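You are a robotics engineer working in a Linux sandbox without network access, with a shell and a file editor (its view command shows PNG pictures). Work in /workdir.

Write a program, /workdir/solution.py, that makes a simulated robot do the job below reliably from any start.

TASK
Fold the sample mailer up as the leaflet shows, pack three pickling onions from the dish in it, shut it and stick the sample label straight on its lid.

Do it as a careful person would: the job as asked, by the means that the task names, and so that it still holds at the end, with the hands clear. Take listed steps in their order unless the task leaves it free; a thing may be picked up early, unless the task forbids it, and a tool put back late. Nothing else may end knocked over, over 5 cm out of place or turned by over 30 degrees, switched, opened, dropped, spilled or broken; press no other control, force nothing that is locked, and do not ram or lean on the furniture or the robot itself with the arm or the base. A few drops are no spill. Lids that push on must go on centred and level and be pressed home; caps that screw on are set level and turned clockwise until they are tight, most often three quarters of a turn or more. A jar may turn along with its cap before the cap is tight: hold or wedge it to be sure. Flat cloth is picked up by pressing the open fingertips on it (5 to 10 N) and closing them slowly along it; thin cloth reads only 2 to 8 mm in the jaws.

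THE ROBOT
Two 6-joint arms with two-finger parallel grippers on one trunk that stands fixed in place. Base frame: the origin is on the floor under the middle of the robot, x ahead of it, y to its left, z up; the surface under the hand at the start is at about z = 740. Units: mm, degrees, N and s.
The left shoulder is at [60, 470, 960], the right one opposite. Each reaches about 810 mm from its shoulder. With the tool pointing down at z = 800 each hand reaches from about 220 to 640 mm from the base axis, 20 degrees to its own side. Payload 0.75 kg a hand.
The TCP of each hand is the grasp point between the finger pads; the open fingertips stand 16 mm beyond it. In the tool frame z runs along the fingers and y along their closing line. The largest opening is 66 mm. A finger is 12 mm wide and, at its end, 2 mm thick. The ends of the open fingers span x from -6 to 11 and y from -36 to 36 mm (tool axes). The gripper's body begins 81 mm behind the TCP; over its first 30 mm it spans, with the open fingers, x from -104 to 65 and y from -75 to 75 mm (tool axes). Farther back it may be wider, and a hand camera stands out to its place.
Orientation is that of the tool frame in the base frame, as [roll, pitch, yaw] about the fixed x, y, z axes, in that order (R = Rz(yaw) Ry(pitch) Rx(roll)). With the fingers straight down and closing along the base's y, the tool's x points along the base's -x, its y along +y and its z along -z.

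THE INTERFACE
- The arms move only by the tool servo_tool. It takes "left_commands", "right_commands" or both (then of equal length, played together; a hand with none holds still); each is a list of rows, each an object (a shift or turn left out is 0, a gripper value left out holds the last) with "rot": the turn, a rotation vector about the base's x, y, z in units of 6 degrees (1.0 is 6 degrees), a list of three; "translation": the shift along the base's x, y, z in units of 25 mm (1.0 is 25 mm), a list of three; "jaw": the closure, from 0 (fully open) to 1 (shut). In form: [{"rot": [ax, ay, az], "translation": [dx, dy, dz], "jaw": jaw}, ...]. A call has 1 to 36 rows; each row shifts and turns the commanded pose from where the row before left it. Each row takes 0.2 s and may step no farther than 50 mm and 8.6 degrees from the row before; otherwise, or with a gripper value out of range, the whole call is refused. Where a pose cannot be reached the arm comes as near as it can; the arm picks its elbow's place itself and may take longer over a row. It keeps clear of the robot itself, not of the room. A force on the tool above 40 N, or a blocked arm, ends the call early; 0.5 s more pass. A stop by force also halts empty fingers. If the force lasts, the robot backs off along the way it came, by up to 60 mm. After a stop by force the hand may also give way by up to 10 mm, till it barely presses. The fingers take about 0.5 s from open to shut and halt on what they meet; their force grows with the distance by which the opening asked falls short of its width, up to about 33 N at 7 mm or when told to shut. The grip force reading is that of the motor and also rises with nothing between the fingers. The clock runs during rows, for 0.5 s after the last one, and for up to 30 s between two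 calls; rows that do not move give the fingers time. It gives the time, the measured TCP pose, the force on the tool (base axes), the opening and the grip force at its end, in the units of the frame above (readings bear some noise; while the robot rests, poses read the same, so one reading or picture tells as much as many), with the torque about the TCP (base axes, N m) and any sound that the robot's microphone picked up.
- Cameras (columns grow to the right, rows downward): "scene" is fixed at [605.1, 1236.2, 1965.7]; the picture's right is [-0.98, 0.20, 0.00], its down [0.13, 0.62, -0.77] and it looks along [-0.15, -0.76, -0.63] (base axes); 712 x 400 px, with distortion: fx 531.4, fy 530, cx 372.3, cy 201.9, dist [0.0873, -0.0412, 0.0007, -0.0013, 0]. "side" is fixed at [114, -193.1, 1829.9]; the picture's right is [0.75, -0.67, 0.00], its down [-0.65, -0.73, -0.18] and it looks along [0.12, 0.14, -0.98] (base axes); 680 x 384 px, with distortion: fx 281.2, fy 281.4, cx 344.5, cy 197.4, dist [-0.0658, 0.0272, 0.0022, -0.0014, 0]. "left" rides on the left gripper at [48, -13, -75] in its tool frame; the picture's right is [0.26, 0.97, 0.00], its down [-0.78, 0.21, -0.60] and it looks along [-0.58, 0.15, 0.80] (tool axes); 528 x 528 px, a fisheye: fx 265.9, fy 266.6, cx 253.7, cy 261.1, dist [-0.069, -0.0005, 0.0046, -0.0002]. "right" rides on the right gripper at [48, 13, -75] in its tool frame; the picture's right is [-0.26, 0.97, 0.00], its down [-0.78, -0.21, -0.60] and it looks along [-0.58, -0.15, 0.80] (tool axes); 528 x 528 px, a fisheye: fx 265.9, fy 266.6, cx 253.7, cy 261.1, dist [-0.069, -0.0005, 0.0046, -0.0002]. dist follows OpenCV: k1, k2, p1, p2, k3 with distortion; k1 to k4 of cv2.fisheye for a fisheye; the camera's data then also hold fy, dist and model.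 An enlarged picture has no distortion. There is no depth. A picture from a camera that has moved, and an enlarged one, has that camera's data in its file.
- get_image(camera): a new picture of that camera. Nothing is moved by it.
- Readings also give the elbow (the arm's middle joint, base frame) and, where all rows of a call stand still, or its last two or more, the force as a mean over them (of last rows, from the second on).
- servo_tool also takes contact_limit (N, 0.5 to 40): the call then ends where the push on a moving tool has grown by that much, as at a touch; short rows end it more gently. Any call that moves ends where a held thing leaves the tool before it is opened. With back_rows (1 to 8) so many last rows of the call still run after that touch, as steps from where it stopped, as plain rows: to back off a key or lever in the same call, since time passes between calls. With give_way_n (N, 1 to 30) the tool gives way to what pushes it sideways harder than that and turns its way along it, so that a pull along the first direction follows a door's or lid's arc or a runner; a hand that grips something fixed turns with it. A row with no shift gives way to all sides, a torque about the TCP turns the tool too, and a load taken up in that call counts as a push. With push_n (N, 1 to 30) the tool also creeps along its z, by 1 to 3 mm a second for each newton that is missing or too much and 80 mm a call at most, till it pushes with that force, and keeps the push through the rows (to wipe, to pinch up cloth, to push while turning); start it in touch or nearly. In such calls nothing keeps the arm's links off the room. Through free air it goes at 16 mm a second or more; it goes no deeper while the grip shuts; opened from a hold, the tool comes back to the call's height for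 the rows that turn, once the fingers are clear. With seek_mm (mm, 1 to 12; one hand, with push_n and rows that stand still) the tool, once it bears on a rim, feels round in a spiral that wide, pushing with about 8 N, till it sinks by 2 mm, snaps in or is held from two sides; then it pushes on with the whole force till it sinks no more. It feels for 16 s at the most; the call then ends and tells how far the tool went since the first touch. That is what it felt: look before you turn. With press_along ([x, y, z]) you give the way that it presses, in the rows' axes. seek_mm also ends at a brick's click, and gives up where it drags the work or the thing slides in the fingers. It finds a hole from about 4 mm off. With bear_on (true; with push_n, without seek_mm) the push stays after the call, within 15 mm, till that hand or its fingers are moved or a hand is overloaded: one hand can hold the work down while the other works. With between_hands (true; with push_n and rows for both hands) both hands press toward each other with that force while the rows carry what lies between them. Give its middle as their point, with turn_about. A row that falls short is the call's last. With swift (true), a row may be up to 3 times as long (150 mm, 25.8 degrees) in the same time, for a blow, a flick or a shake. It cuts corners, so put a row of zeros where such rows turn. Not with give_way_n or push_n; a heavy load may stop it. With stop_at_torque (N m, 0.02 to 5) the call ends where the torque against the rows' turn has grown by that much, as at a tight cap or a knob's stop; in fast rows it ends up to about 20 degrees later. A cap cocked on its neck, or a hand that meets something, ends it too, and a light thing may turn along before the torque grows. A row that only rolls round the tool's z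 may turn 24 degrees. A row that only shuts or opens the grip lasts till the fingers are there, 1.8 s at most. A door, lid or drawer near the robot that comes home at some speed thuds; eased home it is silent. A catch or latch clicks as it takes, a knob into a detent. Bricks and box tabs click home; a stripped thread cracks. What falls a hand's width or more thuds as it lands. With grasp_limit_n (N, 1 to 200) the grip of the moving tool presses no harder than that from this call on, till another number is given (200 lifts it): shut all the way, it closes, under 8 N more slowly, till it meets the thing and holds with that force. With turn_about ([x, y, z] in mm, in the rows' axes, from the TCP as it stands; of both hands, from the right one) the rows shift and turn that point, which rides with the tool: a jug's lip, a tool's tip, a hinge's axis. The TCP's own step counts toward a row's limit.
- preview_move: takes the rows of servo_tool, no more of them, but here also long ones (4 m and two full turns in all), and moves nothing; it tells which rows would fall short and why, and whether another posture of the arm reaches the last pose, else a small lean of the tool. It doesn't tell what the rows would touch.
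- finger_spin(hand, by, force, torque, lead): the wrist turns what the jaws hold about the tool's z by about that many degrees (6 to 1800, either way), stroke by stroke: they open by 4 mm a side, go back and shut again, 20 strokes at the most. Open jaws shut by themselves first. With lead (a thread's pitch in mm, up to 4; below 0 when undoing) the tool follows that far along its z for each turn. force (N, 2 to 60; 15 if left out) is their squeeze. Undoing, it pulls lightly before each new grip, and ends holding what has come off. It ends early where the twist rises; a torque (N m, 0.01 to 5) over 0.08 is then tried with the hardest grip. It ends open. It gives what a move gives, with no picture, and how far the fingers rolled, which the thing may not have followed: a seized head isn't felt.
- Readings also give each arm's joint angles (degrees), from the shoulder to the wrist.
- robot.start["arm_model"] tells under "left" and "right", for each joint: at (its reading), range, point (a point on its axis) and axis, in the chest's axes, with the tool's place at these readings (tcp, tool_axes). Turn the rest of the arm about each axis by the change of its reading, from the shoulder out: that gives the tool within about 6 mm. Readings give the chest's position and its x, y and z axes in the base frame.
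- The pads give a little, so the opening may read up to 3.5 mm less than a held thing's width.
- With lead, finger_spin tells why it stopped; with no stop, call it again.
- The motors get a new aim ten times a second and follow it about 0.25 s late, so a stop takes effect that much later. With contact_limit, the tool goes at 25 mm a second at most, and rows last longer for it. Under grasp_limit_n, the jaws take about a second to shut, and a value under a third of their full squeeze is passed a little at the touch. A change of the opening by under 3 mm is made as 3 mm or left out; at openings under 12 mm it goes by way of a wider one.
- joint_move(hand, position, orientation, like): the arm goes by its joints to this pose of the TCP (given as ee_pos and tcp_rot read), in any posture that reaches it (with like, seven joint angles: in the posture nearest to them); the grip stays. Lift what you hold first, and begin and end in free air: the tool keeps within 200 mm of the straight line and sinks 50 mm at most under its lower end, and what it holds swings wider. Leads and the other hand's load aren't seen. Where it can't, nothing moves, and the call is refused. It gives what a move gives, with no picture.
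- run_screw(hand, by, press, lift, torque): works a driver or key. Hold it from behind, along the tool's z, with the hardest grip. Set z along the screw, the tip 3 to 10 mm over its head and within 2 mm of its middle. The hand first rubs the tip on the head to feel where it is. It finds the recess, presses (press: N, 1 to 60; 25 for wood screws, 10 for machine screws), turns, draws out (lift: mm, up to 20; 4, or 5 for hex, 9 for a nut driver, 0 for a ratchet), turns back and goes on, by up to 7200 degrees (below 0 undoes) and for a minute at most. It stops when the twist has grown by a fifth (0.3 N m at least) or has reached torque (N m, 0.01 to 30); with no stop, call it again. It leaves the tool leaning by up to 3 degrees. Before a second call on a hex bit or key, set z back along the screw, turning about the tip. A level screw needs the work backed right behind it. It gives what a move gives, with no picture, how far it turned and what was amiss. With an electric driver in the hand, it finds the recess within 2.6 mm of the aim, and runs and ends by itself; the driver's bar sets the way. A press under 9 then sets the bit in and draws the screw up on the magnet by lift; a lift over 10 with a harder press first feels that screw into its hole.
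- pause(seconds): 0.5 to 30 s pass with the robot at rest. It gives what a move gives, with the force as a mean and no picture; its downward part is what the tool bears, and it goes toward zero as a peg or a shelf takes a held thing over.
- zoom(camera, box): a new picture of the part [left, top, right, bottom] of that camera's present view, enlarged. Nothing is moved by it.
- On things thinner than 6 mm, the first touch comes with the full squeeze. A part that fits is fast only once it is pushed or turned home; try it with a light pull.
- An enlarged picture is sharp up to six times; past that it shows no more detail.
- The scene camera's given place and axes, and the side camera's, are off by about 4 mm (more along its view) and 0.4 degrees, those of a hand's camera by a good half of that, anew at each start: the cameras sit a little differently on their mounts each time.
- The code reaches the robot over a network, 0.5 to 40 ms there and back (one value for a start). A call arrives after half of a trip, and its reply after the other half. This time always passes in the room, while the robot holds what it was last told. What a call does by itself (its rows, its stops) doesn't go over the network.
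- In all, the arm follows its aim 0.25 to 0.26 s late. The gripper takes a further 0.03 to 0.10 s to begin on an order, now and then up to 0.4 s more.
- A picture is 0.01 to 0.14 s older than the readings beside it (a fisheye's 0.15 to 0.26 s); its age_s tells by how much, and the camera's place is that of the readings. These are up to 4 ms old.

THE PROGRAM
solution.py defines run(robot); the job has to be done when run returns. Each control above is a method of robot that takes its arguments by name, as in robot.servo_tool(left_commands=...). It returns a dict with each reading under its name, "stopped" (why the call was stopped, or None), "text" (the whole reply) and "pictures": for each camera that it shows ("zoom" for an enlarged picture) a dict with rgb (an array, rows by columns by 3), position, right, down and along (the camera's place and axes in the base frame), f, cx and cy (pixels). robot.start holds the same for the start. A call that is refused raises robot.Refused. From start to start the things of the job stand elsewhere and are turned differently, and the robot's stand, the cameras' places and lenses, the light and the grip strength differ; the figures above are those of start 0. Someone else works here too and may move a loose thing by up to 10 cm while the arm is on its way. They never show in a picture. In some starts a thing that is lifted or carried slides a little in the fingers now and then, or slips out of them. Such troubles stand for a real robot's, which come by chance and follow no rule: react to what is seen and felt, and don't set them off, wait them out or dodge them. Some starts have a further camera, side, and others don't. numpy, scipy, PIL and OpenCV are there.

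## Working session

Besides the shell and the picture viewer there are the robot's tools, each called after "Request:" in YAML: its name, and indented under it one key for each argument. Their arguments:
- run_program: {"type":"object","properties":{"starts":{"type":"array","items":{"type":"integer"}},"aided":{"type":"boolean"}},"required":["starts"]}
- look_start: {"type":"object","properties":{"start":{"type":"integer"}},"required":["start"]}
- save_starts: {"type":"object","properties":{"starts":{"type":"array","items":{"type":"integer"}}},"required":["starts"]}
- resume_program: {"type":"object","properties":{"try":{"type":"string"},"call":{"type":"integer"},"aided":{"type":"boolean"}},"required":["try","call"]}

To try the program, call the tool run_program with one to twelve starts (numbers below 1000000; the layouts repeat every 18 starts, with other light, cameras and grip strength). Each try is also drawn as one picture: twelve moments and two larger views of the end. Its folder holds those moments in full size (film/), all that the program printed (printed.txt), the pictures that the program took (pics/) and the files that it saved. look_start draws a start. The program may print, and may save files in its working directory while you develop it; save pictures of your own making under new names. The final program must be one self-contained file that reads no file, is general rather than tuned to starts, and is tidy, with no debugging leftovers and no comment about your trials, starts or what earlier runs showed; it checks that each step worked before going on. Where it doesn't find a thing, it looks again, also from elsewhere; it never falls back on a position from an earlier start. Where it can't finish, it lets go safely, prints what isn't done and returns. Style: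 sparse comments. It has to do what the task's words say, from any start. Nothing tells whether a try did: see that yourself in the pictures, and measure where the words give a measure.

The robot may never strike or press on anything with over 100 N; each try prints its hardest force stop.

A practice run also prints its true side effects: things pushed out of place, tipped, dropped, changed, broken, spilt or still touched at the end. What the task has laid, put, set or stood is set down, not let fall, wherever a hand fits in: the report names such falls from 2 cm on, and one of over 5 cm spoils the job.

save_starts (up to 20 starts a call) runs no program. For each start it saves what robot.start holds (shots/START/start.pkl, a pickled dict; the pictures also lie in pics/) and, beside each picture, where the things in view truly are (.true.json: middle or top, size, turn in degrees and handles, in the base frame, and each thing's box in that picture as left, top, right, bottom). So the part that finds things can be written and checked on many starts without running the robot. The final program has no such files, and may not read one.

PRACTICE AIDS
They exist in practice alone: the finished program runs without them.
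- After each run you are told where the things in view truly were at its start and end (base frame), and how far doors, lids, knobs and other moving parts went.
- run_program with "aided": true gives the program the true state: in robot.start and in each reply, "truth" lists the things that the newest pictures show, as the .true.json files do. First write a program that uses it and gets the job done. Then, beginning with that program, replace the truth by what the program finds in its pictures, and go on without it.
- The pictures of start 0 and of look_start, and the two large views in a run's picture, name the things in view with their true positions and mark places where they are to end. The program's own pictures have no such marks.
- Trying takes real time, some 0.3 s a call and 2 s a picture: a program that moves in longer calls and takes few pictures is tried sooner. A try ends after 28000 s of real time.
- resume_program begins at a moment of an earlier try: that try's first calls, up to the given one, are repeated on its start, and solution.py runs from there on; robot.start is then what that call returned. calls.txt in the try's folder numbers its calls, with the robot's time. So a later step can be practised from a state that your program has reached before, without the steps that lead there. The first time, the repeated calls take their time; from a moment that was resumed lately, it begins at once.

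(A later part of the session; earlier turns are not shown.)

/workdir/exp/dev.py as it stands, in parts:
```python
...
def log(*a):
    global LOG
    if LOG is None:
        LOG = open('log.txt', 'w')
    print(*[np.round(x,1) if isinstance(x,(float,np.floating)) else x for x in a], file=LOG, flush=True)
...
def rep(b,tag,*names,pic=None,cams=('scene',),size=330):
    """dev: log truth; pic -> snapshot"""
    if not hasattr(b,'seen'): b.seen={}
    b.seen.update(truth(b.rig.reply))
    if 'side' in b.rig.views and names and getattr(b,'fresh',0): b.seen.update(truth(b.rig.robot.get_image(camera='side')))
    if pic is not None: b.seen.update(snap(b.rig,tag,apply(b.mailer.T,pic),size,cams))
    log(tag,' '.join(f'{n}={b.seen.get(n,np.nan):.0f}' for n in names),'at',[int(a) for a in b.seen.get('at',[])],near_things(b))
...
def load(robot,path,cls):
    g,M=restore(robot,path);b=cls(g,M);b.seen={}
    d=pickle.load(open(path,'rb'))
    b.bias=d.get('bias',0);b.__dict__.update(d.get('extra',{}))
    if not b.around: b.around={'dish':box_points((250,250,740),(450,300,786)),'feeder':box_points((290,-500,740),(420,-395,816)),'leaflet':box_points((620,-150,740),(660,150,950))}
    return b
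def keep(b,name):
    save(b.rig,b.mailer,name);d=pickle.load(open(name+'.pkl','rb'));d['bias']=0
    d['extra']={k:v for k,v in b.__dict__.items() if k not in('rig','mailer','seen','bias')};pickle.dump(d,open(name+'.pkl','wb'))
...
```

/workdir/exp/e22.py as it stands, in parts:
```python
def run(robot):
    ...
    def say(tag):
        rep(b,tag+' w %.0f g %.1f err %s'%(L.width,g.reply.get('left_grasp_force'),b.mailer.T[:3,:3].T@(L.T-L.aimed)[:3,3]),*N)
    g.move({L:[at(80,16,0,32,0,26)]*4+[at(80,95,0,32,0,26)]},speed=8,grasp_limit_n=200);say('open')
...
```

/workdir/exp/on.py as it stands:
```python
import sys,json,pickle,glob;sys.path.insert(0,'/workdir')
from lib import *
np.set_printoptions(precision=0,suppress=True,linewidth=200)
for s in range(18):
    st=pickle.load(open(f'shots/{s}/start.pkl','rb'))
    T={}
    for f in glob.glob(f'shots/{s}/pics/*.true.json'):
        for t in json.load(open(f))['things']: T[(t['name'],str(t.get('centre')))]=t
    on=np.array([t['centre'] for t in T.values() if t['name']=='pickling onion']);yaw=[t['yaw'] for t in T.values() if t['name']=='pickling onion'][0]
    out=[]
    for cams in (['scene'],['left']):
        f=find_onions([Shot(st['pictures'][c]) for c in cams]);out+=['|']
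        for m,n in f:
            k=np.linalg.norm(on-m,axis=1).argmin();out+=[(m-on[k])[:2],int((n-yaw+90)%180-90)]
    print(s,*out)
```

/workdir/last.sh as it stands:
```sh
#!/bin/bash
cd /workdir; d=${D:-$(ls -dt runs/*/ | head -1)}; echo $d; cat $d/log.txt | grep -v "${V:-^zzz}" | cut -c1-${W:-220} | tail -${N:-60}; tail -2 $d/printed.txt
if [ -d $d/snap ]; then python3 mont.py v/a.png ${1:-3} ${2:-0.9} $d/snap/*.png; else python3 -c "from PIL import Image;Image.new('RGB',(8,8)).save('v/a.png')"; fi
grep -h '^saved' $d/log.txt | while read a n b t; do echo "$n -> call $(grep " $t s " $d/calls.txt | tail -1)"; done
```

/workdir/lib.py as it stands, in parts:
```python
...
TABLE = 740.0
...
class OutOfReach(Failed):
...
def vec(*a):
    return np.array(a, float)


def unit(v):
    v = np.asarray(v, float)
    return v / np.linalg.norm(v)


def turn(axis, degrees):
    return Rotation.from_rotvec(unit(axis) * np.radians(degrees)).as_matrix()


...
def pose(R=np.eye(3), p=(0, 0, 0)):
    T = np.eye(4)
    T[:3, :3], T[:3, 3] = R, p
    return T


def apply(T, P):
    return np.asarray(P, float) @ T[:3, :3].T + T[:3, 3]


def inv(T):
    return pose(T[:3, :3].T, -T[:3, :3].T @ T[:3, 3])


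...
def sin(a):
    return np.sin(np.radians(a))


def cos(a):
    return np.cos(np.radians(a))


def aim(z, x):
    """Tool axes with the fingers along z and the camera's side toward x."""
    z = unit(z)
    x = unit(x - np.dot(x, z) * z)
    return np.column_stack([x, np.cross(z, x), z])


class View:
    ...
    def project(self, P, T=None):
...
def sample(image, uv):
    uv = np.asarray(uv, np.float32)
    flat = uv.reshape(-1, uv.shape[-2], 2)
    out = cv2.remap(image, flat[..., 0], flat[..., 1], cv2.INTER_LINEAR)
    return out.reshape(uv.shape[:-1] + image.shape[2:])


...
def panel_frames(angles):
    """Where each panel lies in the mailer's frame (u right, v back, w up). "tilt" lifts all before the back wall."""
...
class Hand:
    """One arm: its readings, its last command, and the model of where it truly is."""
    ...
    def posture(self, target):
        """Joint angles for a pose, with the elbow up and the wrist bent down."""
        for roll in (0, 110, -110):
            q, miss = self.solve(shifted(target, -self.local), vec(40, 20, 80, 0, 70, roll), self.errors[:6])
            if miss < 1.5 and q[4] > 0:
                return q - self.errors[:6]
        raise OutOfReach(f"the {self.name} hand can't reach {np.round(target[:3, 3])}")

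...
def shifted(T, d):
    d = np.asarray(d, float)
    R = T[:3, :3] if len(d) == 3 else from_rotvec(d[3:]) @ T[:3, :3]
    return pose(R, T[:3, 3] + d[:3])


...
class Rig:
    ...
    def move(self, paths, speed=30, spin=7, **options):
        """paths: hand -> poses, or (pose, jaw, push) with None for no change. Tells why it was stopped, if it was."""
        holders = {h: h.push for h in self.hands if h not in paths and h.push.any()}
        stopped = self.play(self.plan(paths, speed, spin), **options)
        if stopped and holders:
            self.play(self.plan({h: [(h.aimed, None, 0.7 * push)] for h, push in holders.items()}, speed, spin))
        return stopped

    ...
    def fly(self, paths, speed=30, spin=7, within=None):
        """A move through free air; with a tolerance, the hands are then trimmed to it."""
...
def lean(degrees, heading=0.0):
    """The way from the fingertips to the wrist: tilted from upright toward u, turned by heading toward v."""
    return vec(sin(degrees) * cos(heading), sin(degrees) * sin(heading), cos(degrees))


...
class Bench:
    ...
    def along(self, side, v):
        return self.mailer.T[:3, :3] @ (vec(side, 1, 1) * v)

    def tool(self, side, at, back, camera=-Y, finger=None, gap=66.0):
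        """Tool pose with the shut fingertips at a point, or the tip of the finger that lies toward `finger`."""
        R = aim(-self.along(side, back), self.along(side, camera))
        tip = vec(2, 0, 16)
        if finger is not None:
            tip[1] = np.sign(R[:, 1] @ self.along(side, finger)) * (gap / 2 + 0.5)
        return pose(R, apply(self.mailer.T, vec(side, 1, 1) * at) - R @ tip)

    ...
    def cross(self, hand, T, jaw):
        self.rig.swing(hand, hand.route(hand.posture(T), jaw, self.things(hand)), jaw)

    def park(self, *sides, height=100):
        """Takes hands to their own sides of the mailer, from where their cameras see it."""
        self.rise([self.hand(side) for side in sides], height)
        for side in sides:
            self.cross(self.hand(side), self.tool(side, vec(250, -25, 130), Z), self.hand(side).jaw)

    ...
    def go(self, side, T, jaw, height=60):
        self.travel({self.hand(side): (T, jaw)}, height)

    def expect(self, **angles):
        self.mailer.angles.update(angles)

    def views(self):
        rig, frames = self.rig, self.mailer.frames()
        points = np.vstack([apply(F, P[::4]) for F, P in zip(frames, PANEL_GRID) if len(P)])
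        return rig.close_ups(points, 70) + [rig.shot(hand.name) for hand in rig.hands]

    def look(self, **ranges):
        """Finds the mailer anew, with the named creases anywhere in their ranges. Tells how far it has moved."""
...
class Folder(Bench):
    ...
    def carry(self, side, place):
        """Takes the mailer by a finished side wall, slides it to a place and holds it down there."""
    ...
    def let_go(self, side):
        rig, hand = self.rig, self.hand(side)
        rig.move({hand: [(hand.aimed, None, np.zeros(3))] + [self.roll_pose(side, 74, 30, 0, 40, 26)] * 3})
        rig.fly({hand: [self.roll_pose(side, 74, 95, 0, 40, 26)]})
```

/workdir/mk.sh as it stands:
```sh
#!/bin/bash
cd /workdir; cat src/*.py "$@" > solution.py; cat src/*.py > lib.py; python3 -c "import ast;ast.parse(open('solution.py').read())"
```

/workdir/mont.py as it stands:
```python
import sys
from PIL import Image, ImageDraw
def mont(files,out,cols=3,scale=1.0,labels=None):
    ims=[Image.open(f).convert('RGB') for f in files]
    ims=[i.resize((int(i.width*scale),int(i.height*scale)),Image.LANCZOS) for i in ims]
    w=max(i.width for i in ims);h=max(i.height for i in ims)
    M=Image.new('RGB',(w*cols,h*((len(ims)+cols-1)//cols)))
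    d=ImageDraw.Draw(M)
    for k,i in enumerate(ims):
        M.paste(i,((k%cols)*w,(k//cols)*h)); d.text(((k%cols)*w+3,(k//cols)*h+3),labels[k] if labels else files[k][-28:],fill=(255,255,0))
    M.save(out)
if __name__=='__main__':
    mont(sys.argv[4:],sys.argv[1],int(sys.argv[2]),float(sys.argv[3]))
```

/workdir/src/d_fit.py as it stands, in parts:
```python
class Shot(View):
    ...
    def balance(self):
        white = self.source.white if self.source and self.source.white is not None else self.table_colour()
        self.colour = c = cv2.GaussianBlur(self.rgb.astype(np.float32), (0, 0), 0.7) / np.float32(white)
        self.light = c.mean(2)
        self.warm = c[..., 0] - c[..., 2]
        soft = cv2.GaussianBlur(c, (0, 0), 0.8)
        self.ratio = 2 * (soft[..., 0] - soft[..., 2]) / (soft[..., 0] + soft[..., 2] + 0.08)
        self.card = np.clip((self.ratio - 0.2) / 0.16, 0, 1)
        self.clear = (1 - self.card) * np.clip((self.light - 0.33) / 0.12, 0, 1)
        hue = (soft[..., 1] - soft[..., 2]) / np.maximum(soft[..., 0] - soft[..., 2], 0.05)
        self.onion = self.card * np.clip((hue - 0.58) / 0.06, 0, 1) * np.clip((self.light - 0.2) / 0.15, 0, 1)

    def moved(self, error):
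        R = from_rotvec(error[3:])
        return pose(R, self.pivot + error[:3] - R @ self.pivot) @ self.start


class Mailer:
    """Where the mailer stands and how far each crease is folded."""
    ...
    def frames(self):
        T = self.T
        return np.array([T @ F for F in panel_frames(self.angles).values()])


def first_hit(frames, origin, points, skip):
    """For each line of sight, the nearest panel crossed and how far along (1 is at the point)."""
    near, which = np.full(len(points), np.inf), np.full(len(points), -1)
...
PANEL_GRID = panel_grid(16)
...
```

```bash
cd /workdir; python3 - <<'E'
s=open('src/d_fit.py').read()
old=s[s.index("        hue = (soft"):s.index("\n    def moved(")]
s=s.replace(old,"        self.hue = (soft[..., 1] - soft[..., 2]) / np.maximum(soft[..., 0] - soft[..., 2], 0.05)\n")
open('src/d_fit.py','w').write(s)
E
cat > src/d_things.py <<'E'


def level_grid(low, high, z, step):
    grid = np.mgrid[low[0]:high[0]:step, low[1]:high[1]:step].transpose(1, 2, 0)
    return np.dstack([grid, np.full(grid.shape[:2], z)])


def onion_colour(shot, mailer):
    """Where a picture is yellower than the mailer's card."""
    uv = shot.project(mailer.points())[None]
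    hues = sample(shot.hue, uv)[shot.inside(uv) & (sample(shot.card, uv) > 0.5)]
    hue = np.median(hues) if len(hues) > 40 else 0.55
    return shot.card * np.clip((shot.hue - hue - 0.04) / 0.06, 0, 1) * np.clip((shot.light - 0.2) / 0.15, 0, 1)


def find_onions(shots, mailer):
    """The middles of the onions in view, the surest first."""
    grid = level_grid((130, -440), (660, 600), TABLE + 23, 2.0)
    onion, table = np.zeros((2, *grid.shape[:2]))
    for shot in shots:
        uv = shot.project(grid)
        weight = shot.inside(uv) * (1 if shot.fisheye else 0.4)
        onion += weight * sample(onion_colour(shot, mailer), uv)
        table += weight * sample(shot.clear, uv)
    mask = onion / (onion + 2 * table + 0.1)
    r = 2 * np.hypot(*np.mgrid[-20:21, -20:21])
    disc, ring = r < 19, (r > 28) & (r < 40)
    score, found = cv2.filter2D(mask, -1, disc / disc.sum() - ring / ring.sum()), []
    while score.max() > 0.3:
        middle = grid[np.unravel_index(score.argmax(), score.shape)]
        score[np.linalg.norm(grid - middle, axis=2) < 34] = 0
        for _ in range(3):
            near = mask * (np.linalg.norm(grid - middle, axis=2) < 23)
            middle = np.tensordot(near, grid) / near.sum()
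        found.append(middle)
    return found
E
python3 - <<'E'
s=open('/workdir/src/d_fit.py').read()
s=s.replace("""        return np.array([T @ F for F in panel_frames(self.angles).values()])
""","""        return np.array([T @ F for F in panel_frames(self.angles).values()])

    def points(self):
        return np.vstack([apply(F, P) for F, P in zip(self.frames(), PANEL_GRID)])
""");open('/workdir/src/d_fit.py','w').write(s)
s=open('/workdir/exp/on.py').read()
s=s.replace("for c in cams]);","for c in cams],M);").replace("for m,n in f:","for m in f:").replace(",int((n-yaw+90)%180-90)]","]").replace("    out=[]\n","    out=[];m=[t for t in T.values() if t['name']=='sample mailer'][0];M=Mailer(*m['centre'][:2],m['yaw'])\n").replace("print(s,*out)","print(s,len(out),np.abs([o for o in out if not isinstance(o,str)]).max())")
open('/workdir/exp/on.py','w').write(s)
E
cat > src/i_pack.py <<'E'


class Packer(Folder):
    """The onions and the lid."""

    def loose_onions(self, shots):
        inside = inv(self.mailer.T)
        return [p for p in find_onions(shots, self.mailer) if np.any(np.abs(apply(inside, p)[:2]) > (100, 60))]

    def grasp_pose(self, hand, middle, across):
        """An upright hand over an onion, closing along a way, with its camera on the side that the wrist allows."""
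        for camera in sorted((np.cross(Z, across), np.cross(across, Z)), key=lambda d: d @ vec(1, -hand.side, 0)):
            T = pose(aim(-Z, camera), middle + 4 * Z)
            try:
                hand.posture(T), hand.posture(shifted(T, 90 * Z))
                return T
            except OutOfReach:
                continue
        raise OutOfReach("an onion lies out of reach")

    def pick(self, middle, across):
        """Takes up an onion, following it if it has been moved. Tells if it is in the hand."""
        rig, hand = self.rig, self.hand(-1)
        for _ in range(3):
            self.go(-1, shifted(self.grasp_pose(hand, middle, across), 75 * Z), 0.1, 100)
            seen = self.loose_onions([rig.shot(hand.name)])
            if not seen:
                return False
            middle, last = min(seen, key=lambda p: np.linalg.norm(p - middle)), middle
            log("onion", last, middle, [t['centre'] for t in rig.robot.get_image(camera=hand.name).get('truth', []) if t['name'] == 'pickling onion'])
            if np.linalg.norm(middle - last) < 20:
                break
        T = self.grasp_pose(hand, middle, across)
        rig.fly({hand: [shifted(T, 40 * Z)]}, within=1.5)
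        rig.move({hand: [T]}, speed=10)
        rig.move({hand: [(T, 1)] * 8}, grasp_limit_n=6)
        log("grip", hand.width, rig.reply['left_grasp_force'], (hand.T - T)[:3, 3])
        rig.move({hand: [shifted(T, 80 * Z)]}, speed=16)
        return 28 < hand.width < 56

    def put(self, u, v):
        """Sets the onion in the left hand on the mailer's floor. Tells if it was still in the hand."""
        rig, hand = self.rig, self.hand(-1)
        T = self.tool(-1, vec(u, v, 14), turn(X, 20) @ lean(-u / 4.5), Y)
        self.go(-1, shifted(T, 85 * Z), 1, 105)
        held = 28 < hand.width < 56
        if held:
            rig.fly({hand: [shifted(T, 12 * Z)]}, speed=12, within=2)
            rig.move({hand: [T]}, speed=4)
            rep(self, 'set %s' % (hand.T - T)[:3, 3], pic=(0, 0, 30), size=200, cams=('side',))
        rig.move({hand: [(hand.aimed, 1 - min(hand.width + 11, 66) / 66)] * 4}, grasp_limit_n=200)
        rig.move({hand: [shifted(T, 85 * Z)]}, speed=12)
        return held
E
cat > exp/e29.py <<'E'

def run(robot):
    b=load(robot,'/workdir/runs/104_start7/s9.pkl',Packer);g=b.rig;L,R=g.hands;A=lambda n:b.mailer.angles[n]
    b.expect(topL=81,topR=81,innerL=99,innerR=99)
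    b.carry(-1,(345,10,-90));b.let_go(-1);b.park(-1,1);b.look()
    if globals().get('DRY'): on=[vec(272,278,763),vec(348,272,763),vec(424,277,763)];b.loose_onions=lambda s:on;g.shot=lambda *a:0;g.robot=type('r',(),dict(get_image=lambda **k:{}));g.reply['left_grasp_force']=0;Hand.width=property(lambda s:40,lambda s,v:0)
    else: on=b.loose_onions(b.views()+[g.shot(n) for n in g.fixed])
    log(on);on.sort(key=lambda p:p[0]);across=unit(on[-1]-on[0])
    for p,(u,v) in zip(on,((-45,16),(45,16),(0,-5))):
        log(b.pick(p,across),b.put(u,v))
    b.park(-1);b.look();keep(b,'s10');log([apply(inv(b.mailer.T),p) for p in find_onions(b.views(),b.mailer)])
    rep(b,'end','front','back','lid',pic=(0,0,30),cams=('side',))
E
./mk.sh exp/dev.py exp/e29.py; python3 exp/on.py | tr '\n' ';'; LIM=4 python3 dry.py | grep -A5 '!\|FAIL' | head -40
```

```text
0 8 10.792936023617301;1 8 14.42418521869024;2 8 9.065735741308401;3 8 19.816570011235342;4 8 17.597737248344288;5 8 15.686970514449229;6 8 23.252219415330103;7 8 20.821413566205536;8 8 7.931498873860107;9 8 11.975215530652804;10 8 15.705821716597654;11 8 16.24212350810285;12 8 19.76279083190076;13 8 13.575042005036039;14 8 36.58043679565765;15 8 16.978658110449146;16 8 18.611868740924706;17 8 9.134594530611196;  ! carry 1349 l:fing-backearL -4
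  ! carry 1351 l:fing-wingL 4, l:fing-outerL -4, l:lump-tuck 1, l:fing-topL -6
  ! pick 1392 l:onions -4
  ! pick 1392 l:onions 2
  ! pick 1392 l:onions -3
FAIL AttributeError("'int' object has no attribute 'project'")
   1558 b.park(-1);b.look();keep(b,'s10');log([apply(inv(b.mailer.T),p) for p in find_onions(b.views(),b.mailer)])
   510 uv = shot.project(grid)
   510 uv = shot.project(grid)
```

Request:
resume_program:
  try: "104_start7"
  call: 545
  aided: true

```text
start 7: the program ran to its end; ended at 841 s after 99 calls; force stops 0; side effects: none; picture: runs/105_start7/film.png
truly, at the start (base frame, mm): sample mailer middle [338.0, -23.0, 741.0], turned -60.0 degrees; pickling onion middle [272.0, 278.0, 764.0], turned -90.0 degrees; sample mailer inside top [341.0, -21.0, 743.0], turned -60.0 degrees; pickling onion middle [348.0, 272.0, 765.0], turned -90.0 degrees; pickling onion middle [424.0, 277.0, 763.0], turned -90.0 degrees; sample label middle [338.0, -425.0, 815.0], turned -69.0 degrees; sample mailer front wall middle [261.0, -67.0, 741.0], turned to 0.0 degrees (shut 90.0, open 0.0); sample mailer right outer wall middle [403.0, -136.0, 741.0], turned to -0.0 degrees (shut 90.0, open 0.0); sample mailer right front ear middle [322.0, -170.0, 741.0], turned to -0.0 degrees (shut 90.0, open 0.0); dish middle [348.0, 277.0, 749.0], turned -90.0 degrees; sample mailer right wall top middle [421.0, -167.0, 741.0], turned to 0.0 degrees (shut 90.0, open 0.0); sample mailer left back ear middle [353.0, 125.0, 741.0], turned to 0.0 degrees (shut 90.0, open 0.0); sample mailer left lid wing middle [435.0, 162.0, 741.0], turned to 0.0 degrees (shut 90.0, open 0.0); sample mailer back wall middle [415.0, 22.0, 741.0], turned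 to -0.0 degrees (shut 90.0, open 0.0); sample mailer right back ear middle [473.0, -83.0, 741.0], turned to 0.0 degrees (shut 90.0, open 0.0); sample mailer right inner wall middle [439.0, -198.0, 741.0], turned to 0.0 degrees (shut 90.0, open 0.0)
truly, at the end (base frame, mm): sample mailer middle [343.0, 12.0, 741.0], turned -89.0 degrees; pickling onion middle [334.0, -51.0, 762.0], turned 119.0 degrees; sample mailer inside top [347.0, 12.0, 743.0], turned -89.0 degrees; pickling onion middle [334.0, 67.0, 760.0], turned -179.0 degrees; pickling onion middle [337.0, 12.0, 762.0], turned -176.0 degrees; sample label middle [338.0, -425.0, 815.0], turned -69.0 degrees; dish middle [348.0, 277.0, 749.0], turned -90.0 degrees; sample mailer left lid wing middle [399.0, 123.0, 862.0], turned to 0.8 degrees (shut 90.0, open 0.0); sample mailer right lid wing middle [398.0, -99.0, 862.0], turned to 8.2 degrees (shut 90.0, open 0.0); sample mailer left wall top middle [342.0, 107.0, 807.0], turned to 80.6 degrees (shut 90.0, open 0.0); sample mailer right wall top middle [344.0, -84.0, 807.0], turned to 81.1 degrees (shut 90.0, open 0.0); sample mailer left outer wall middle [342.0, 110.0, 774.0], turned to 89.6 degrees (shut 90.0, open 0.0); sample mailer right outer wall middle [344.0, -87.0, 774.0], turned to 89.6 degrees (shut 90.0, open 0.0); sample mailer left inner wall middle [342.0, 103.0, 776.0], turned to 98.6 degrees (shut 90.0, open 0.0); sample mailer right inner wall middle [344.0, -80.0, 776.0], turned to 98.2 degrees (shut 90.0, open 0.0); sample mailer left back ear middle [374.0, 107.0, 773.0], turned to 89.5 degrees (shut 90.0, open 0.0)
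truly, parts that move: sample mailer front wall turns from 90 (shut) to 0 (open) degrees: 0 at the start, 0 to 90.3 on the way, 90.1 at the end; sample mailer right outer wall turns from 90 (shut) to 0 (open) degrees: -0 at the start, -0.5 to 90.5 on the way, 89.6 at the end; sample mailer right front ear turns from 90 (shut) to 0 (open) degrees: -0 at the start, -0 to 91.8 on the way, 89.5 at the end; sample mailer right wall top turns from 90 (shut) to 0 (open) degrees: 0 at the start, 0 to 98 on the way, 81.1 at the end; sample mailer left back ear turns from 90 (shut) to 0 (open) degrees: 0 at the start, 0 to 89.9 on the way, 89.5 at the end; sample mailer left lid wing turns from 90 (shut) to 0 (open) degrees: 0 at the start, 0 to 0.9 on the way, 0.8 at the end; sample mailer back wall turns from 90 (shut) to 0 (open) degrees: -0 at the start, -0 to 89.4 on the way, 89.4 at the end; sample mailer right back ear turns from 90 (shut) to 0 (open) degrees: 0 at the start, 0 to 90.9 on the way, 89.5 at the end
```

```bash
cd /workdir; V=touch W=190 N=32 ./last.sh 2 0.6
```

```text
runs/105_start7/
look1 run [346   9 -90] err [ 3.  -1.7 -0.6] sup 246
[array([276.6, 277.5, 763. ]), array([429.3, 275.5, 763. ]), array([354.3, 276.3, 763. ])]
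onion [276.6 277.5 763. ] [277.3 275.4 763. ] [[272.0, 278.0, 764.0], [348.0, 272.0, 765.0], [424.0, 277.0, 763.0]]
grip 40.0 5.0 [-1.1  0.6  0. ]
set [-0.5 -0.6  0.7]  at [343, 11, 741, -89, 0] 
True True
onion [354.3 276.3 763. ] [353.4 274.7 763. ] [[331.0, -33.0, 762.0], [348.0, 272.0, 765.0], [424.0, 277.0, 763.0]]
grip 38.5 6.4 [-0.7  1.1 -2.1]
set [-1.5  0.3 -0.5]  at [343, 11, 741, -89, 0] 
True True
onion [429.3 275.5 763. ] [429.3 274.3 763. ] [[331.0, -33.0, 762.0], [336.0, 53.0, 760.0], [424.0, 277.0, 763.0]]
grip 40.3 5.5 [ 0.7  1.  -0.2]
set [ 0.1 -0.3  1.9]  at [343, 11, 741, -89, 0] 
True True
look2 run [346  10 -90] err [ 3.1 -1.6 -0.5] sup 244 backearR=83/90 backearL=83/90
saved s10 t 840.2
[array([-1.8, -5.7, 23. ]), array([59.3, -9.4, 23. ]), array([-46.2,  -2.3,  23. ])]
end front=90 back=89 lid=1 at [343, 12, 741, -89, 0] 
s10 -> call 638 840.2 s get_image
```

View /workdir/v/a.png

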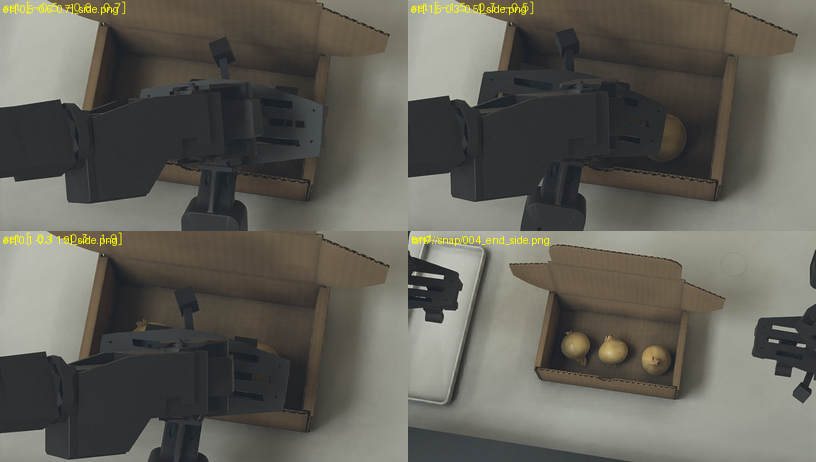

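```bash
cd /workdir; cat >> src/i_pack.py <<'E'

    def on_lid(self, side, u, s, n, tilt, gap, finger=False):
        """Jaws across the lid; s runs up from its hinge and n out of its inner face. finger: the tip on that side is meant."""
        F = panel_frames(self.mailer.angles)["lid"]
        back, camera = F[:3, :3] @ vec(sin(tilt), cos(tilt), 0), F[:3, :3] @ vec(-cos(tilt), sin(tilt), 0)
        return self.tool(side, apply(F, (u, 121.4 + s, n)), back, camera, F[:3, 2] if finger else None, gap), 1 - gap / 66

    def hold_lid(self):
        rig, hand, at = self.rig, self.hand(-1), partial(self.on_lid, -1)
        self.go(-1, *at(165, 100, 0, 60, 50))
        rig.fly({hand: [at(68, 44, 0, 60, 50)]}, speed=15, within=1.5)
        rig.move({hand: [at(68, 44, 0, 60, 0)] * 4}, grasp_limit_n=200)

    def flap_path(self, side, hinge, out, tilt):
        """One finger sweeps a flap of the lid round to its inner face while the other passes behind the lid."""
        return [self.on_lid(side, *vec(*hinge) + r * cos(a) * vec(*out), r * sin(a), tilt, 66, True)
                for a, r in ((-16, 78), (-27, 46), (0, 42), (30, 42), (60, 42), (90, 43), (115, 43), (135, 43))]

    def crease_flap(self, side, hinge, out, tilt, gap):
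        rig, hand, path = self.rig, self.hand(side), self.flap_path(side, hinge, out, tilt)
        self.go(side, *path[0])
        rig.fly({hand: [path[1]]}, speed=15)
        rig.move({hand: path[2:5]}, speed=6)
        rep(self, 'swept', 'wingL', 'wingR', 'tuck', 'lid', 'back', pic=(0, 40, 130))
        rig.move({hand: path[5:]}, speed=6)
        rep(self, 'swept', 'wingL', 'wingR', 'tuck', 'lid', 'back')
        tip = vec(*hinge) - 36 * vec(*out)
        rig.move({hand: [self.on_lid(side, *tip, n, tilt, g) for n, g in ((-2, 52), (2, 38), (gap / 2 + 2, gap + 12), *[(gap / 2, gap)] * 4)]},
                 speed=4, grasp_limit_n=15)
        rep(self, 'squeezed %.1f' % hand.width, 'wingL', 'wingR', 'tuck', 'lid', 'back', pic=(0, 40, 130))

    def leave_flap(self, side, hinge, out, tilt):
        rig, hand, path = self.rig, self.hand(side), self.flap_path(side, hinge, out, tilt)
        clear = self.on_lid(side, *vec(*hinge) + 75 * vec(*out), 36, tilt, 66, True)
        rig.move({hand: [(hand.aimed, 0)] * 2 + path[:3:-1] + [clear]}, speed=8, grasp_limit_n=200)
        rep(self, 'left', 'wingL', 'wingR', 'tuck', 'lid', 'back')

    def crease_lid(self):
        rig, tuck, wing = self.rig, ((35, 109.8), (0, 1), 30), ((87.3, 60), (1, 0), 60)
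        self.hold_lid()
        self.crease_flap(1, *tuck, 20)
        self.leave_flap(1, *tuck)
        self.expect(tuck=80)
        self.crease_flap(1, *wing, 0)
        self.expect(wingR=170)
        rig.move({self.hand(-1): [self.on_lid(-1, 68, 44, 0, 60, 50)] * 3 + [self.on_lid(-1, 165, 100, 0, 60, 50)]}, speed=12)
        self.crease_flap(-1, *wing, 0)
        self.expect(wingR=90, wingL=90)
        self.leave_flap(-1, *wing)
        self.leave_flap(1, *wing)
E
cat > exp/e30.py <<'E'

def run(robot):
    b=load(robot,'/workdir/runs/105_start7/s10.pkl',Packer);g=b.rig;L,R=g.hands;A=lambda n:b.mailer.angles[n]
    b.fresh=1;b.crease_lid()
    b.park(-1,1);b.look(wingL=(50,110),wingR=(50,110),tuck=(40,110),lid=(-10,40));keep(b,'s11')
    rep(b,'end','front','back','lid',pic=(0,0,90),cams=('side','scene'))
E
./mk.sh exp/dev.py exp/e30.py;  LIM=4 python3 dry.py | grep -A5 '!\|FAIL' | head -40
```

```text
  ! crease_lid>hold_lid 1450 l:fing-lid -1
  ! crease_lid>crease_flap 1451 r:fing-tuck -4
  ! crease_lid>crease_flap 1451 r:rail-tuck 0, r:fing-lid -1
  ! crease_lid>crease_flap 1454 r:fing-wingR -4
  ! crease_lid>crease_flap 1454 r:fing-wingR -3
  ! crease_lid>crease_flap 1457 l:fing-wingL -3
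  ! crease_lid>crease_flap 1457 l:fing-lid -1
  ! crease_lid>leave_flap 1459 l:fing-wingL -5
```

Request:
resume_program:
  try: "105_start7"
  call: 638
  aided: true

```text
start 7: the program ran to its end; ended at 931 s after 66 calls; force stops 0; side effects: none; picture: runs/106_start7/film.png
truly, at the start (base frame, mm): sample mailer middle [338.0, -23.0, 741.0], turned -60.0 degrees; pickling onion middle [272.0, 278.0, 764.0], turned -90.0 degrees; sample mailer inside top [341.0, -21.0, 743.0], turned -60.0 degrees; pickling onion middle [348.0, 272.0, 765.0], turned -90.0 degrees; pickling onion middle [424.0, 277.0, 763.0], turned -90.0 degrees; sample label middle [338.0, -425.0, 815.0], turned -69.0 degrees; sample mailer front wall middle [261.0, -67.0, 741.0], turned to 0.0 degrees (shut 90.0, open 0.0); sample mailer right outer wall middle [403.0, -136.0, 741.0], turned to -0.0 degrees (shut 90.0, open 0.0); sample mailer right front ear middle [322.0, -170.0, 741.0], turned to -0.0 degrees (shut 90.0, open 0.0); dish middle [348.0, 277.0, 749.0], turned -90.0 degrees; sample mailer right wall top middle [421.0, -167.0, 741.0], turned to 0.0 degrees (shut 90.0, open 0.0); sample mailer left back ear middle [353.0, 125.0, 741.0], turned to 0.0 degrees (shut 90.0, open 0.0); sample mailer left lid wing middle [435.0, 162.0, 741.0], turned to 0.0 degrees (shut 90.0, open 0.0); sample mailer back wall middle [415.0, 22.0, 741.0], turned to -0.0 degrees (shut 90.0, open 0.0); sample mailer right back ear middle [473.0, -83.0, 741.0], turned to 0.0 degrees (shut 90.0, open 0.0); sample mailer right inner wall middle [439.0, -198.0, 741.0], turned to 0.0 degrees (shut 90.0, open 0.0)
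truly, at the end (base frame, mm): sample mailer middle [348.0, 15.0, 741.0], turned -90.0 degrees; pickling onion middle [345.0, -44.0, 762.0], turned 172.0 degrees; sample mailer inside top [352.0, 15.0, 743.0], turned -90.0 degrees; pickling onion middle [314.0, 61.0, 758.0], turned -101.0 degrees; pickling onion middle [340.0, 9.0, 762.0], turned -175.0 degrees; sample label middle [338.0, -425.0, 815.0], turned -69.0 degrees; dish middle [348.0, 277.0, 749.0], turned -90.0 degrees; sample mailer left wall top middle [349.0, 111.0, 807.0], turned to 80.6 degrees (shut 90.0, open 0.0); sample mailer left lid wing middle [382.0, 101.0, 862.0], turned to 92.2 degrees (shut 90.0, open 0.0); sample mailer right wall top middle [348.0, -80.0, 807.0], turned to 81.3 degrees (shut 90.0, open 0.0); sample mailer left outer wall middle [349.0, 114.0, 774.0], turned to 89.6 degrees (shut 90.0, open 0.0); sample mailer right lid wing middle [381.0, -66.0, 862.0], turned to 103.6 degrees (shut 90.0, open 0.0); sample mailer left inner wall middle [349.0, 107.0, 776.0], turned to 98.7 degrees (shut 90.0, open 0.0); sample mailer right outer wall middle [347.0, -83.0, 774.0], turned to 89.6 degrees (shut 90.0, open 0.0); sample mailer left back ear middle [380.0, 110.0, 773.0], turned to 89.5 degrees (shut 90.0, open 0.0); sample mailer right front ear middle [316.0, -79.0, 773.0], turned to 89.5 degrees (shut 90.0, open 0.0)
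truly, parts that move: sample mailer front wall turns from 90 (shut) to 0 (open) degrees: 0 at the start, 0 to 90.2 on the way, 90.2 at the end; sample mailer right outer wall turns from 90 (shut) to 0 (open) degrees: -0 at the start, -0 to 89.6 on the way, 89.6 at the end; sample mailer right front ear turns from 90 (shut) to 0 (open) degrees: -0 at the start, -0 to 89.5 on the way, 89.5 at the end; sample mailer right wall top turns from 90 (shut) to 0 (open) degrees: 0 at the start, 0 to 81.3 on the way, 81.3 at the end; sample mailer left back ear turns from 90 (shut) to 0 (open) degrees: 0 at the start, 0 to 89.7 on the way, 89.5 at the end; sample mailer left lid wing turns from 90 (shut) to 0 (open) degrees: 0 at the start, 0 to 172 on the way, 92.2 at the end; sample mailer back wall turns from 90 (shut) to 0 (open) degrees: -0 at the start, -0 to 90.6 on the way, 90 at the end; sample mailer right back ear turns from 90 (shut) to 0 (open) degrees: 0 at the start, 0 to 89.5 on the way, 89.5 at the end
```

```bash
cd /workdir; V=touch W=190 N=32 ./last.sh 4 0.5
```

```text
runs/106_start7/
swept wingL=1 wingR=8 tuck=25 lid=3 back=90 at [341, 12, 741, -91, 0] 
swept wingL=1 wingR=8 tuck=29 lid=6 back=91 at [342, 17, 742, -94, 0] 
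squeezed 20.0 wingL=1 wingR=8 tuck=36 lid=2 back=90 at [344, 19, 742, -93, 0] 
left wingL=1 wingR=8 tuck=16 lid=-1 back=91 at [337, 10, 741, -91, 0] 
swept wingL=1 wingR=36 tuck=16 lid=-1 back=90 at [336, 11, 741, -91, 0] 
swept wingL=1 wingR=136 tuck=14 lid=-1 back=90 at [341, 12, 742, -89, 0] 
squeezed 6.3 wingL=1 wingR=172 tuck=14 lid=-0 back=90 at [342, 12, 742, -90, 0] 
swept wingL=57 wingR=172 tuck=14 lid=0 back=90 at [342, 12, 741, -89, 0] 
swept wingL=135 wingR=172 tuck=14 lid=-0 back=90 at [347, 11, 742, -91, 0] 
squeezed 7.4 wingL=172 wingR=172 tuck=14 lid=-0 back=90 at [346, 13, 742, -90, 0] 
left wingL=92 wingR=172 tuck=14 lid=-0 back=90 at [347, 14, 742, -91, 0] 
left wingL=92 wingR=104 tuck=14 lid=-0 back=90 at [348, 15, 741, -90, 0] 
look1 run [352  14 -91] err [ 3.6 -1.1 -0.6] sup 295 lid=-6/nan~3 tuck=113/nan~3 wingR=106/104~8 backearL=83/90 wingL=107/92~7
saved s11 t 928.1
end front=90 back=90 lid=-0 at [348, 15, 741, -90, 0] 
s11 -> call 698 928.1 s zoom
```

View /workdir/v/a.png

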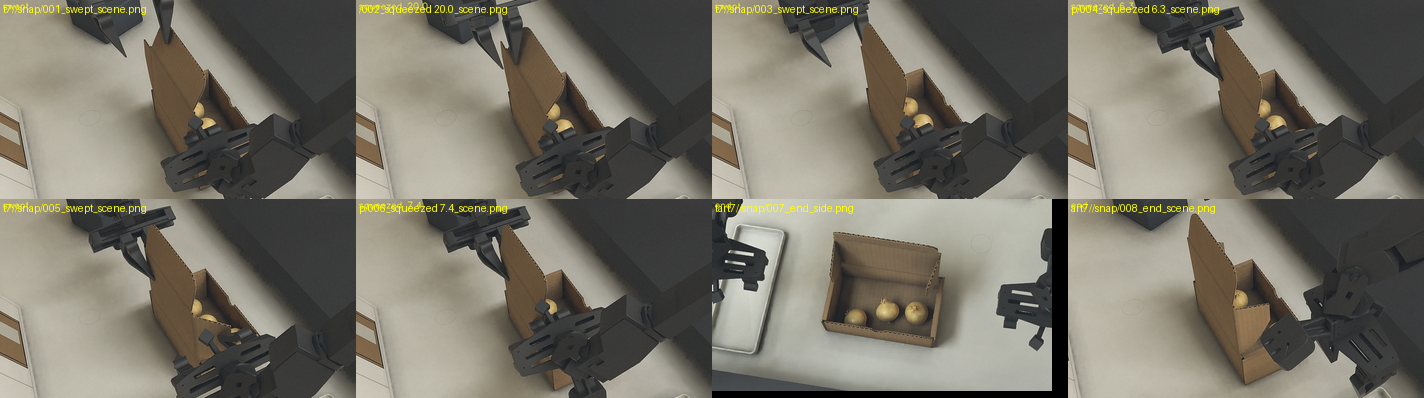

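```bash
cd /workdir; cat runs/106_start7/calls.txt | sed -n '639,660p' | tr '\n' ';'; python3 mont.py v/a.png 2 0.9 runs/106_start7/snap/00[12]*.png
```

```text
639 839.8 s pause;640 843.7 s servo_tool;641 844.7 s servo_tool;642 845.6 s servo_tool;643 847.9 s servo_tool;644 848.9 s servo_tool;645 849.8 s servo_tool;646 850.7 s servo_tool;647 851.7 s servo_tool;648 853.2 s servo_tool;649 857.2 s servo_tool;650 858.1 s servo_tool;651 859.0 s servo_tool;652 860.0 s servo_tool;653 860.9 s servo_tool;654 861.8 s servo_tool;655 863.1 s servo_tool;656 866.1 s servo_tool;657 866.1 s get_image;658 866.1 s zoom;659 869.0 s servo_tool;660 869.1 s get_image;
```

View /workdir/v/a.png

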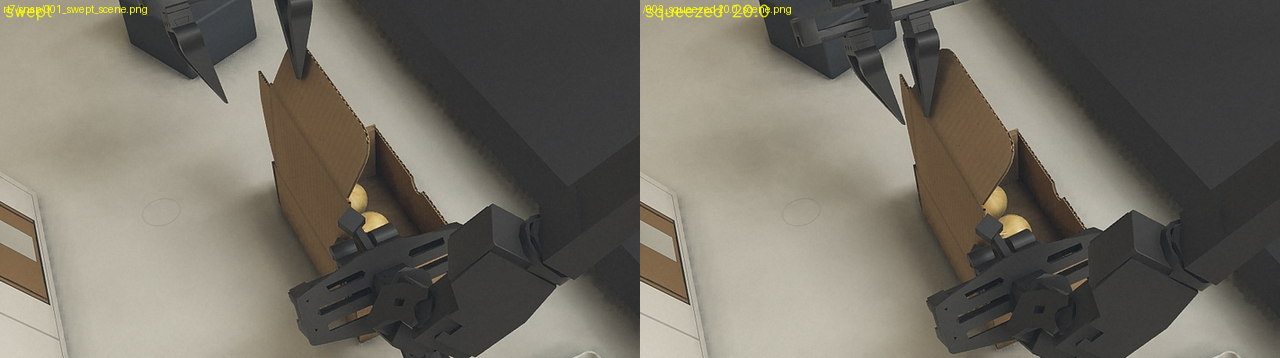

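```bash
cd /workdir; python3 - <<'E'
s=open('src/i_pack.py').read()
old=s[s.index("    def flap_path"):s.index("        tip = vec(*hinge) - 36")]
new='''    def flap_path(self, side, hinge, out, tilt, force=0.0):
        """One finger sweeps a flap of the lid round to its inner face while the other passes behind the lid."""
        return [(*self.on_lid(side, *vec(*hinge) + d * vec(*out), n, tilt, 66, True), self.along(side, -force * push * Y))
                for d, n, push in ((75, -20, 0), (40, -20, 0), (40, 10, 1), (36, 33, 1), (24, 43, 1), (6, 47, 0.7), (-14, 42, 0.3), (-30, 31, 0))]

    def crease_flap(self, side, hinge, out, tilt, gap):
        rig, hand, path = self.rig, self.hand(side), self.flap_path(side, hinge, out, tilt, 2.0)
        self.go(side, *path[0][:2])
        rig.fly({hand: [path[1]]}, speed=15)
        for p in path[2:]:
            rig.move({hand: [p]}, speed=6)
            rep(self, 'swept %s %s' % tuple(self.mailer.T[:3, :3].T @ (h.T - h.aimed)[:3, 3] for h in rig.hands), 'wingL', 'wingR', 'tuck', 'lid')
'''
s=s.replace(old,new).replace("path[:3:-1]","path[:3:-1]").replace("self.crease_flap(1, *tuck, 20)","self.crease_flap(1, *tuck, 22)")
s=s.replace("at(165, 100, 0, 60, 50)","at(170, 100, 0, 75, 50)").replace("at(68, 44, 0, 60, 50)","at(70, 72, 0, 75, 50)").replace("at(68, 44, 0, 60, 0)","at(70, 72, 0, 75, 0)")
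s=s.replace("[self.on_lid(-1, 68, 44, 0, 60, 50)] * 3 + [self.on_lid(-1, 165, 100, 0, 60, 50)]","[self.on_lid(-1, 70, 72, 0, 75, 50)] * 3 + [self.on_lid(-1, 170, 100, 0, 75, 50)]")
open('src/i_pack.py','w').write(s)
E
./mk.sh exp/dev.py exp/e30.py;  LIM=4 python3 dry.py | grep -A5 'FAIL' | head -40
```

```text
(no output)
```

Request:
resume_program:
  try: "105_start7"
  call: 638
  aided: true

```text
start 7: the program ran to its end; ended at 932 s after 81 calls; force stops 0; side effects: none; picture: runs/107_start7/film.png
truly, at the start (base frame, mm): sample mailer middle [338.0, -23.0, 741.0], turned -60.0 degrees; pickling onion middle [272.0, 278.0, 764.0], turned -90.0 degrees; sample mailer inside top [341.0, -21.0, 743.0], turned -60.0 degrees; pickling onion middle [348.0, 272.0, 765.0], turned -90.0 degrees; pickling onion middle [424.0, 277.0, 763.0], turned -90.0 degrees; sample label middle [338.0, -425.0, 815.0], turned -69.0 degrees; sample mailer front wall middle [261.0, -67.0, 741.0], turned to 0.0 degrees (shut 90.0, open 0.0); sample mailer right outer wall middle [403.0, -136.0, 741.0], turned to -0.0 degrees (shut 90.0, open 0.0); sample mailer right front ear middle [322.0, -170.0, 741.0], turned to -0.0 degrees (shut 90.0, open 0.0); dish middle [348.0, 277.0, 749.0], turned -90.0 degrees; sample mailer right wall top middle [421.0, -167.0, 741.0], turned to 0.0 degrees (shut 90.0, open 0.0); sample mailer left back ear middle [353.0, 125.0, 741.0], turned to 0.0 degrees (shut 90.0, open 0.0); sample mailer left lid wing middle [435.0, 162.0, 741.0], turned to 0.0 degrees (shut 90.0, open 0.0); sample mailer back wall middle [415.0, 22.0, 741.0], turned to -0.0 degrees (shut 90.0, open 0.0); sample mailer right back ear middle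 [473.0, -83.0, 741.0], turned to 0.0 degrees (shut 90.0, open 0.0); sample mailer right inner wall middle [439.0, -198.0, 741.0], turned to 0.0 degrees (shut 90.0, open 0.0)
truly, at the end (base frame, mm): sample mailer middle [350.0, 15.0, 741.0], turned -90.0 degrees; pickling onion middle [346.0, -39.0, 762.0], turned 169.0 degrees; sample mailer inside top [354.0, 15.0, 743.0], turned -90.0 degrees; pickling onion middle [329.0, 70.0, 758.0], turned -100.0 degrees; pickling onion middle [345.0, 12.0, 762.0], turned 179.0 degrees; sample label middle [338.0, -425.0, 815.0], turned -69.0 degrees; dish middle [348.0, 277.0, 749.0], turned -90.0 degrees; sample mailer left lid wing middle [383.0, 101.0, 862.0], turned to 91.8 degrees (shut 90.0, open 0.0); sample mailer left wall top middle [350.0, 110.0, 807.0], turned to 80.6 degrees (shut 90.0, open 0.0); sample mailer right wall top middle [349.0, -80.0, 807.0], turned to 81.2 degrees (shut 90.0, open 0.0); sample mailer right lid wing middle [383.0, -66.0, 862.0], turned to 103.6 degrees (shut 90.0, open 0.0); sample mailer left outer wall middle [350.0, 114.0, 774.0], turned to 89.6 degrees (shut 90.0, open 0.0); sample mailer left inner wall middle [350.0, 106.0, 776.0], turned to 98.6 degrees (shut 90.0, open 0.0); sample mailer right outer wall middle [349.0, -83.0, 774.0], turned to 89.6 degrees (shut 90.0, open 0.0); sample mailer left back ear middle [382.0, 110.0, 773.0], turned to 89.5 degrees (shut 90.0, open 0.0); sample mailer right inner wall middle [349.0, -76.0, 776.0], turned to 98.1 degrees (shut 90.0, open 0.0)
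truly, parts that move: sample mailer front wall turns from 90 (shut) to 0 (open) degrees: 0 at the start, 0 to 90.2 on the way, 90.2 at the end; sample mailer right outer wall turns from 90 (shut) to 0 (open) degrees: -0 at the start, -0 to 89.6 on the way, 89.6 at the end; sample mailer right front ear turns from 90 (shut) to 0 (open) degrees: -0 at the start, -0 to -0 on the way, -0 at the end; sample mailer right wall top turns from 90 (shut) to 0 (open) degrees: 0 at the start, 0 to 81.2 on the way, 81.2 at the end; sample mailer left back ear turns from 90 (shut) to 0 (open) degrees: 0 at the start, 0 to 89.5 on the way, 89.5 at the end; sample mailer left lid wing turns from 90 (shut) to 0 (open) degrees: 0 at the start, 0 to 172 on the way, 91.8 at the end; sample mailer back wall turns from 90 (shut) to 0 (open) degrees: -0 at the start, -0 to 90.9 on the way, 90.2 at the end; sample mailer right back ear turns from 90 (shut) to 0 (open) degrees: 0 at the start, 0 to 89.5 on the way, 89.5 at the end
```

```bash
cd /workdir; V=touch W=150 N=32 ./last.sh 4 0.5
```

```text
runs/107_start7/
swept [ 1.8 -2.1 -1. ] [2.8 2.6 2.3] wingL=1 wingR=8 tuck=8 lid=2 at [341, 12, 741, -91, 0] 
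swept [ 3.8 -5.5 -1.2] [4.5 7.  4. ] wingL=1 wingR=8 tuck=14 lid=4 at [339, 11, 741, -93, 0] 
swept [ 3.8 -5.6 -1.2] [ 4.4  7.1 11.4] wingL=1 wingR=8 tuck=26 lid=4 at [339, 11, 741, -93, 0] 
swept [ 3.8 -5.7 -1.3] [2.6 6.5 8.5] wingL=1 wingR=8 tuck=58 lid=4 at [339, 11, 741, -93, 0] 
swept [ 3.  -4.  -0.9] [1.  3.9 5.8] wingL=1 wingR=8 tuck=112 lid=2 at [339, 12, 741, -93, 0] 
swept [ 0.8 -0.5 -1. ] [-2.2 -1.2  3.6] wingL=1 wingR=8 tuck=135 lid=0 at [343, 11, 741, -90, 0] 
squeezed 23.7 wingL=1 wingR=8 tuck=148 lid=0 back=90 at [345, 11, 741, -89, 0] 
left wingL=1 wingR=8 tuck=79 lid=-0 back=90 at [346, 11, 741, -88, 0] 
swept [ 0.   0.9 -1. ] [-1.3 -1.  -0.9] wingL=1 wingR=18 tuck=79 lid=0 at [343, 12, 741, -90, 0] 
swept [ 2.1 -1.8 -0.8] [ 0.9  1.3 -0.7] wingL=1 wingR=28 tuck=79 lid=-0 at [337, 13, 741, -93, 0] 
swept [ 2.  -1.7 -0.8] [ 1.7 -0.7 -1. ] wingL=1 wingR=52 tuck=79 lid=-0 at [337, 13, 742, -93, 0] 
swept [ 1.8 -1.6 -0.8] [ 1.7 -2.3 -2.6] wingL=1 wingR=80 tuck=79 lid=-0 at [337, 13, 742, -93, 0] 
swept [ 0.5 -0.  -0.9] [ 1.6 -4.1 -1.7] wingL=1 wingR=109 tuck=79 lid=-0 at [341, 12, 741, -91, 0] 
swept [-0.2  1.1 -0.8] [ 2.4 -1.7 -1.3] wingL=1 wingR=134 tuck=79 lid=-0 at [343, 12, 741, -90, 0] 
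squeezed 6.7 wingL=1 wingR=172 tuck=79 lid=-0 back=90 at [344, 12, 742, -90, 0] 
swept [ 0.7  2.3 -0.1] [-1.4 -3.2  0.5] wingL=18 wingR=172 tuck=79 lid=-0 at [343, 13, 742, -88, 1] 
swept [-3.2  4.9 -0.1] [-3.3 -6.1  0.7] wingL=25 wingR=172 tuck=79 lid=-0 at [337, 12, 742, -85, 1] 
swept [-3.5  3.9 -0.3] [-2.5 -5.1  0.6] wingL=52 wingR=172 tuck=79 lid=-0 at [338, 11, 742, -85, 0] 
swept [-1.1 -0.2 -0.2] [ 1.5 -0.2  0.6] wingL=85 wingR=172 tuck=79 lid=-1 at [344, 9, 742, -87, 0] 
swept [-0.6  0.3 -1.2] [2.4 0.8 0.3] wingL=111 wingR=172 tuck=79 lid=-1 at [347, 10, 742, -90, 0] 
swept [-1.9  0.4 -0.3] [2.6 1.6 0.4] wingL=131 wingR=172 tuck=79 lid=-1 at [349, 11, 742, -90, 0] 
squeezed 7.0 wingL=172 wingR=172 tuck=79 lid=-1 back=90 at [347, 14, 742, -90, 0] 
left wingL=92 wingR=172 tuck=79 lid=-1 back=90 at [349, 14, 742, -91, 0] 
left wingL=92 wingR=104 tuck=79 lid=-1 back=90 at [350, 15, 741, -90, 0] 
look1 run [353  13 -91] err [ 3.1 -1.7 -0.6] sup 404 lid=-0/nan~1 tuck=78/nan~2 wingR=100/104~8 backearL=83/90 wingL=90/92~2
saved s11 t 929.6
end front=90 back=90 lid=-1 at [350, 15, 741, -90, 0] 
s11 -> call 713 929.6 s zoom
```

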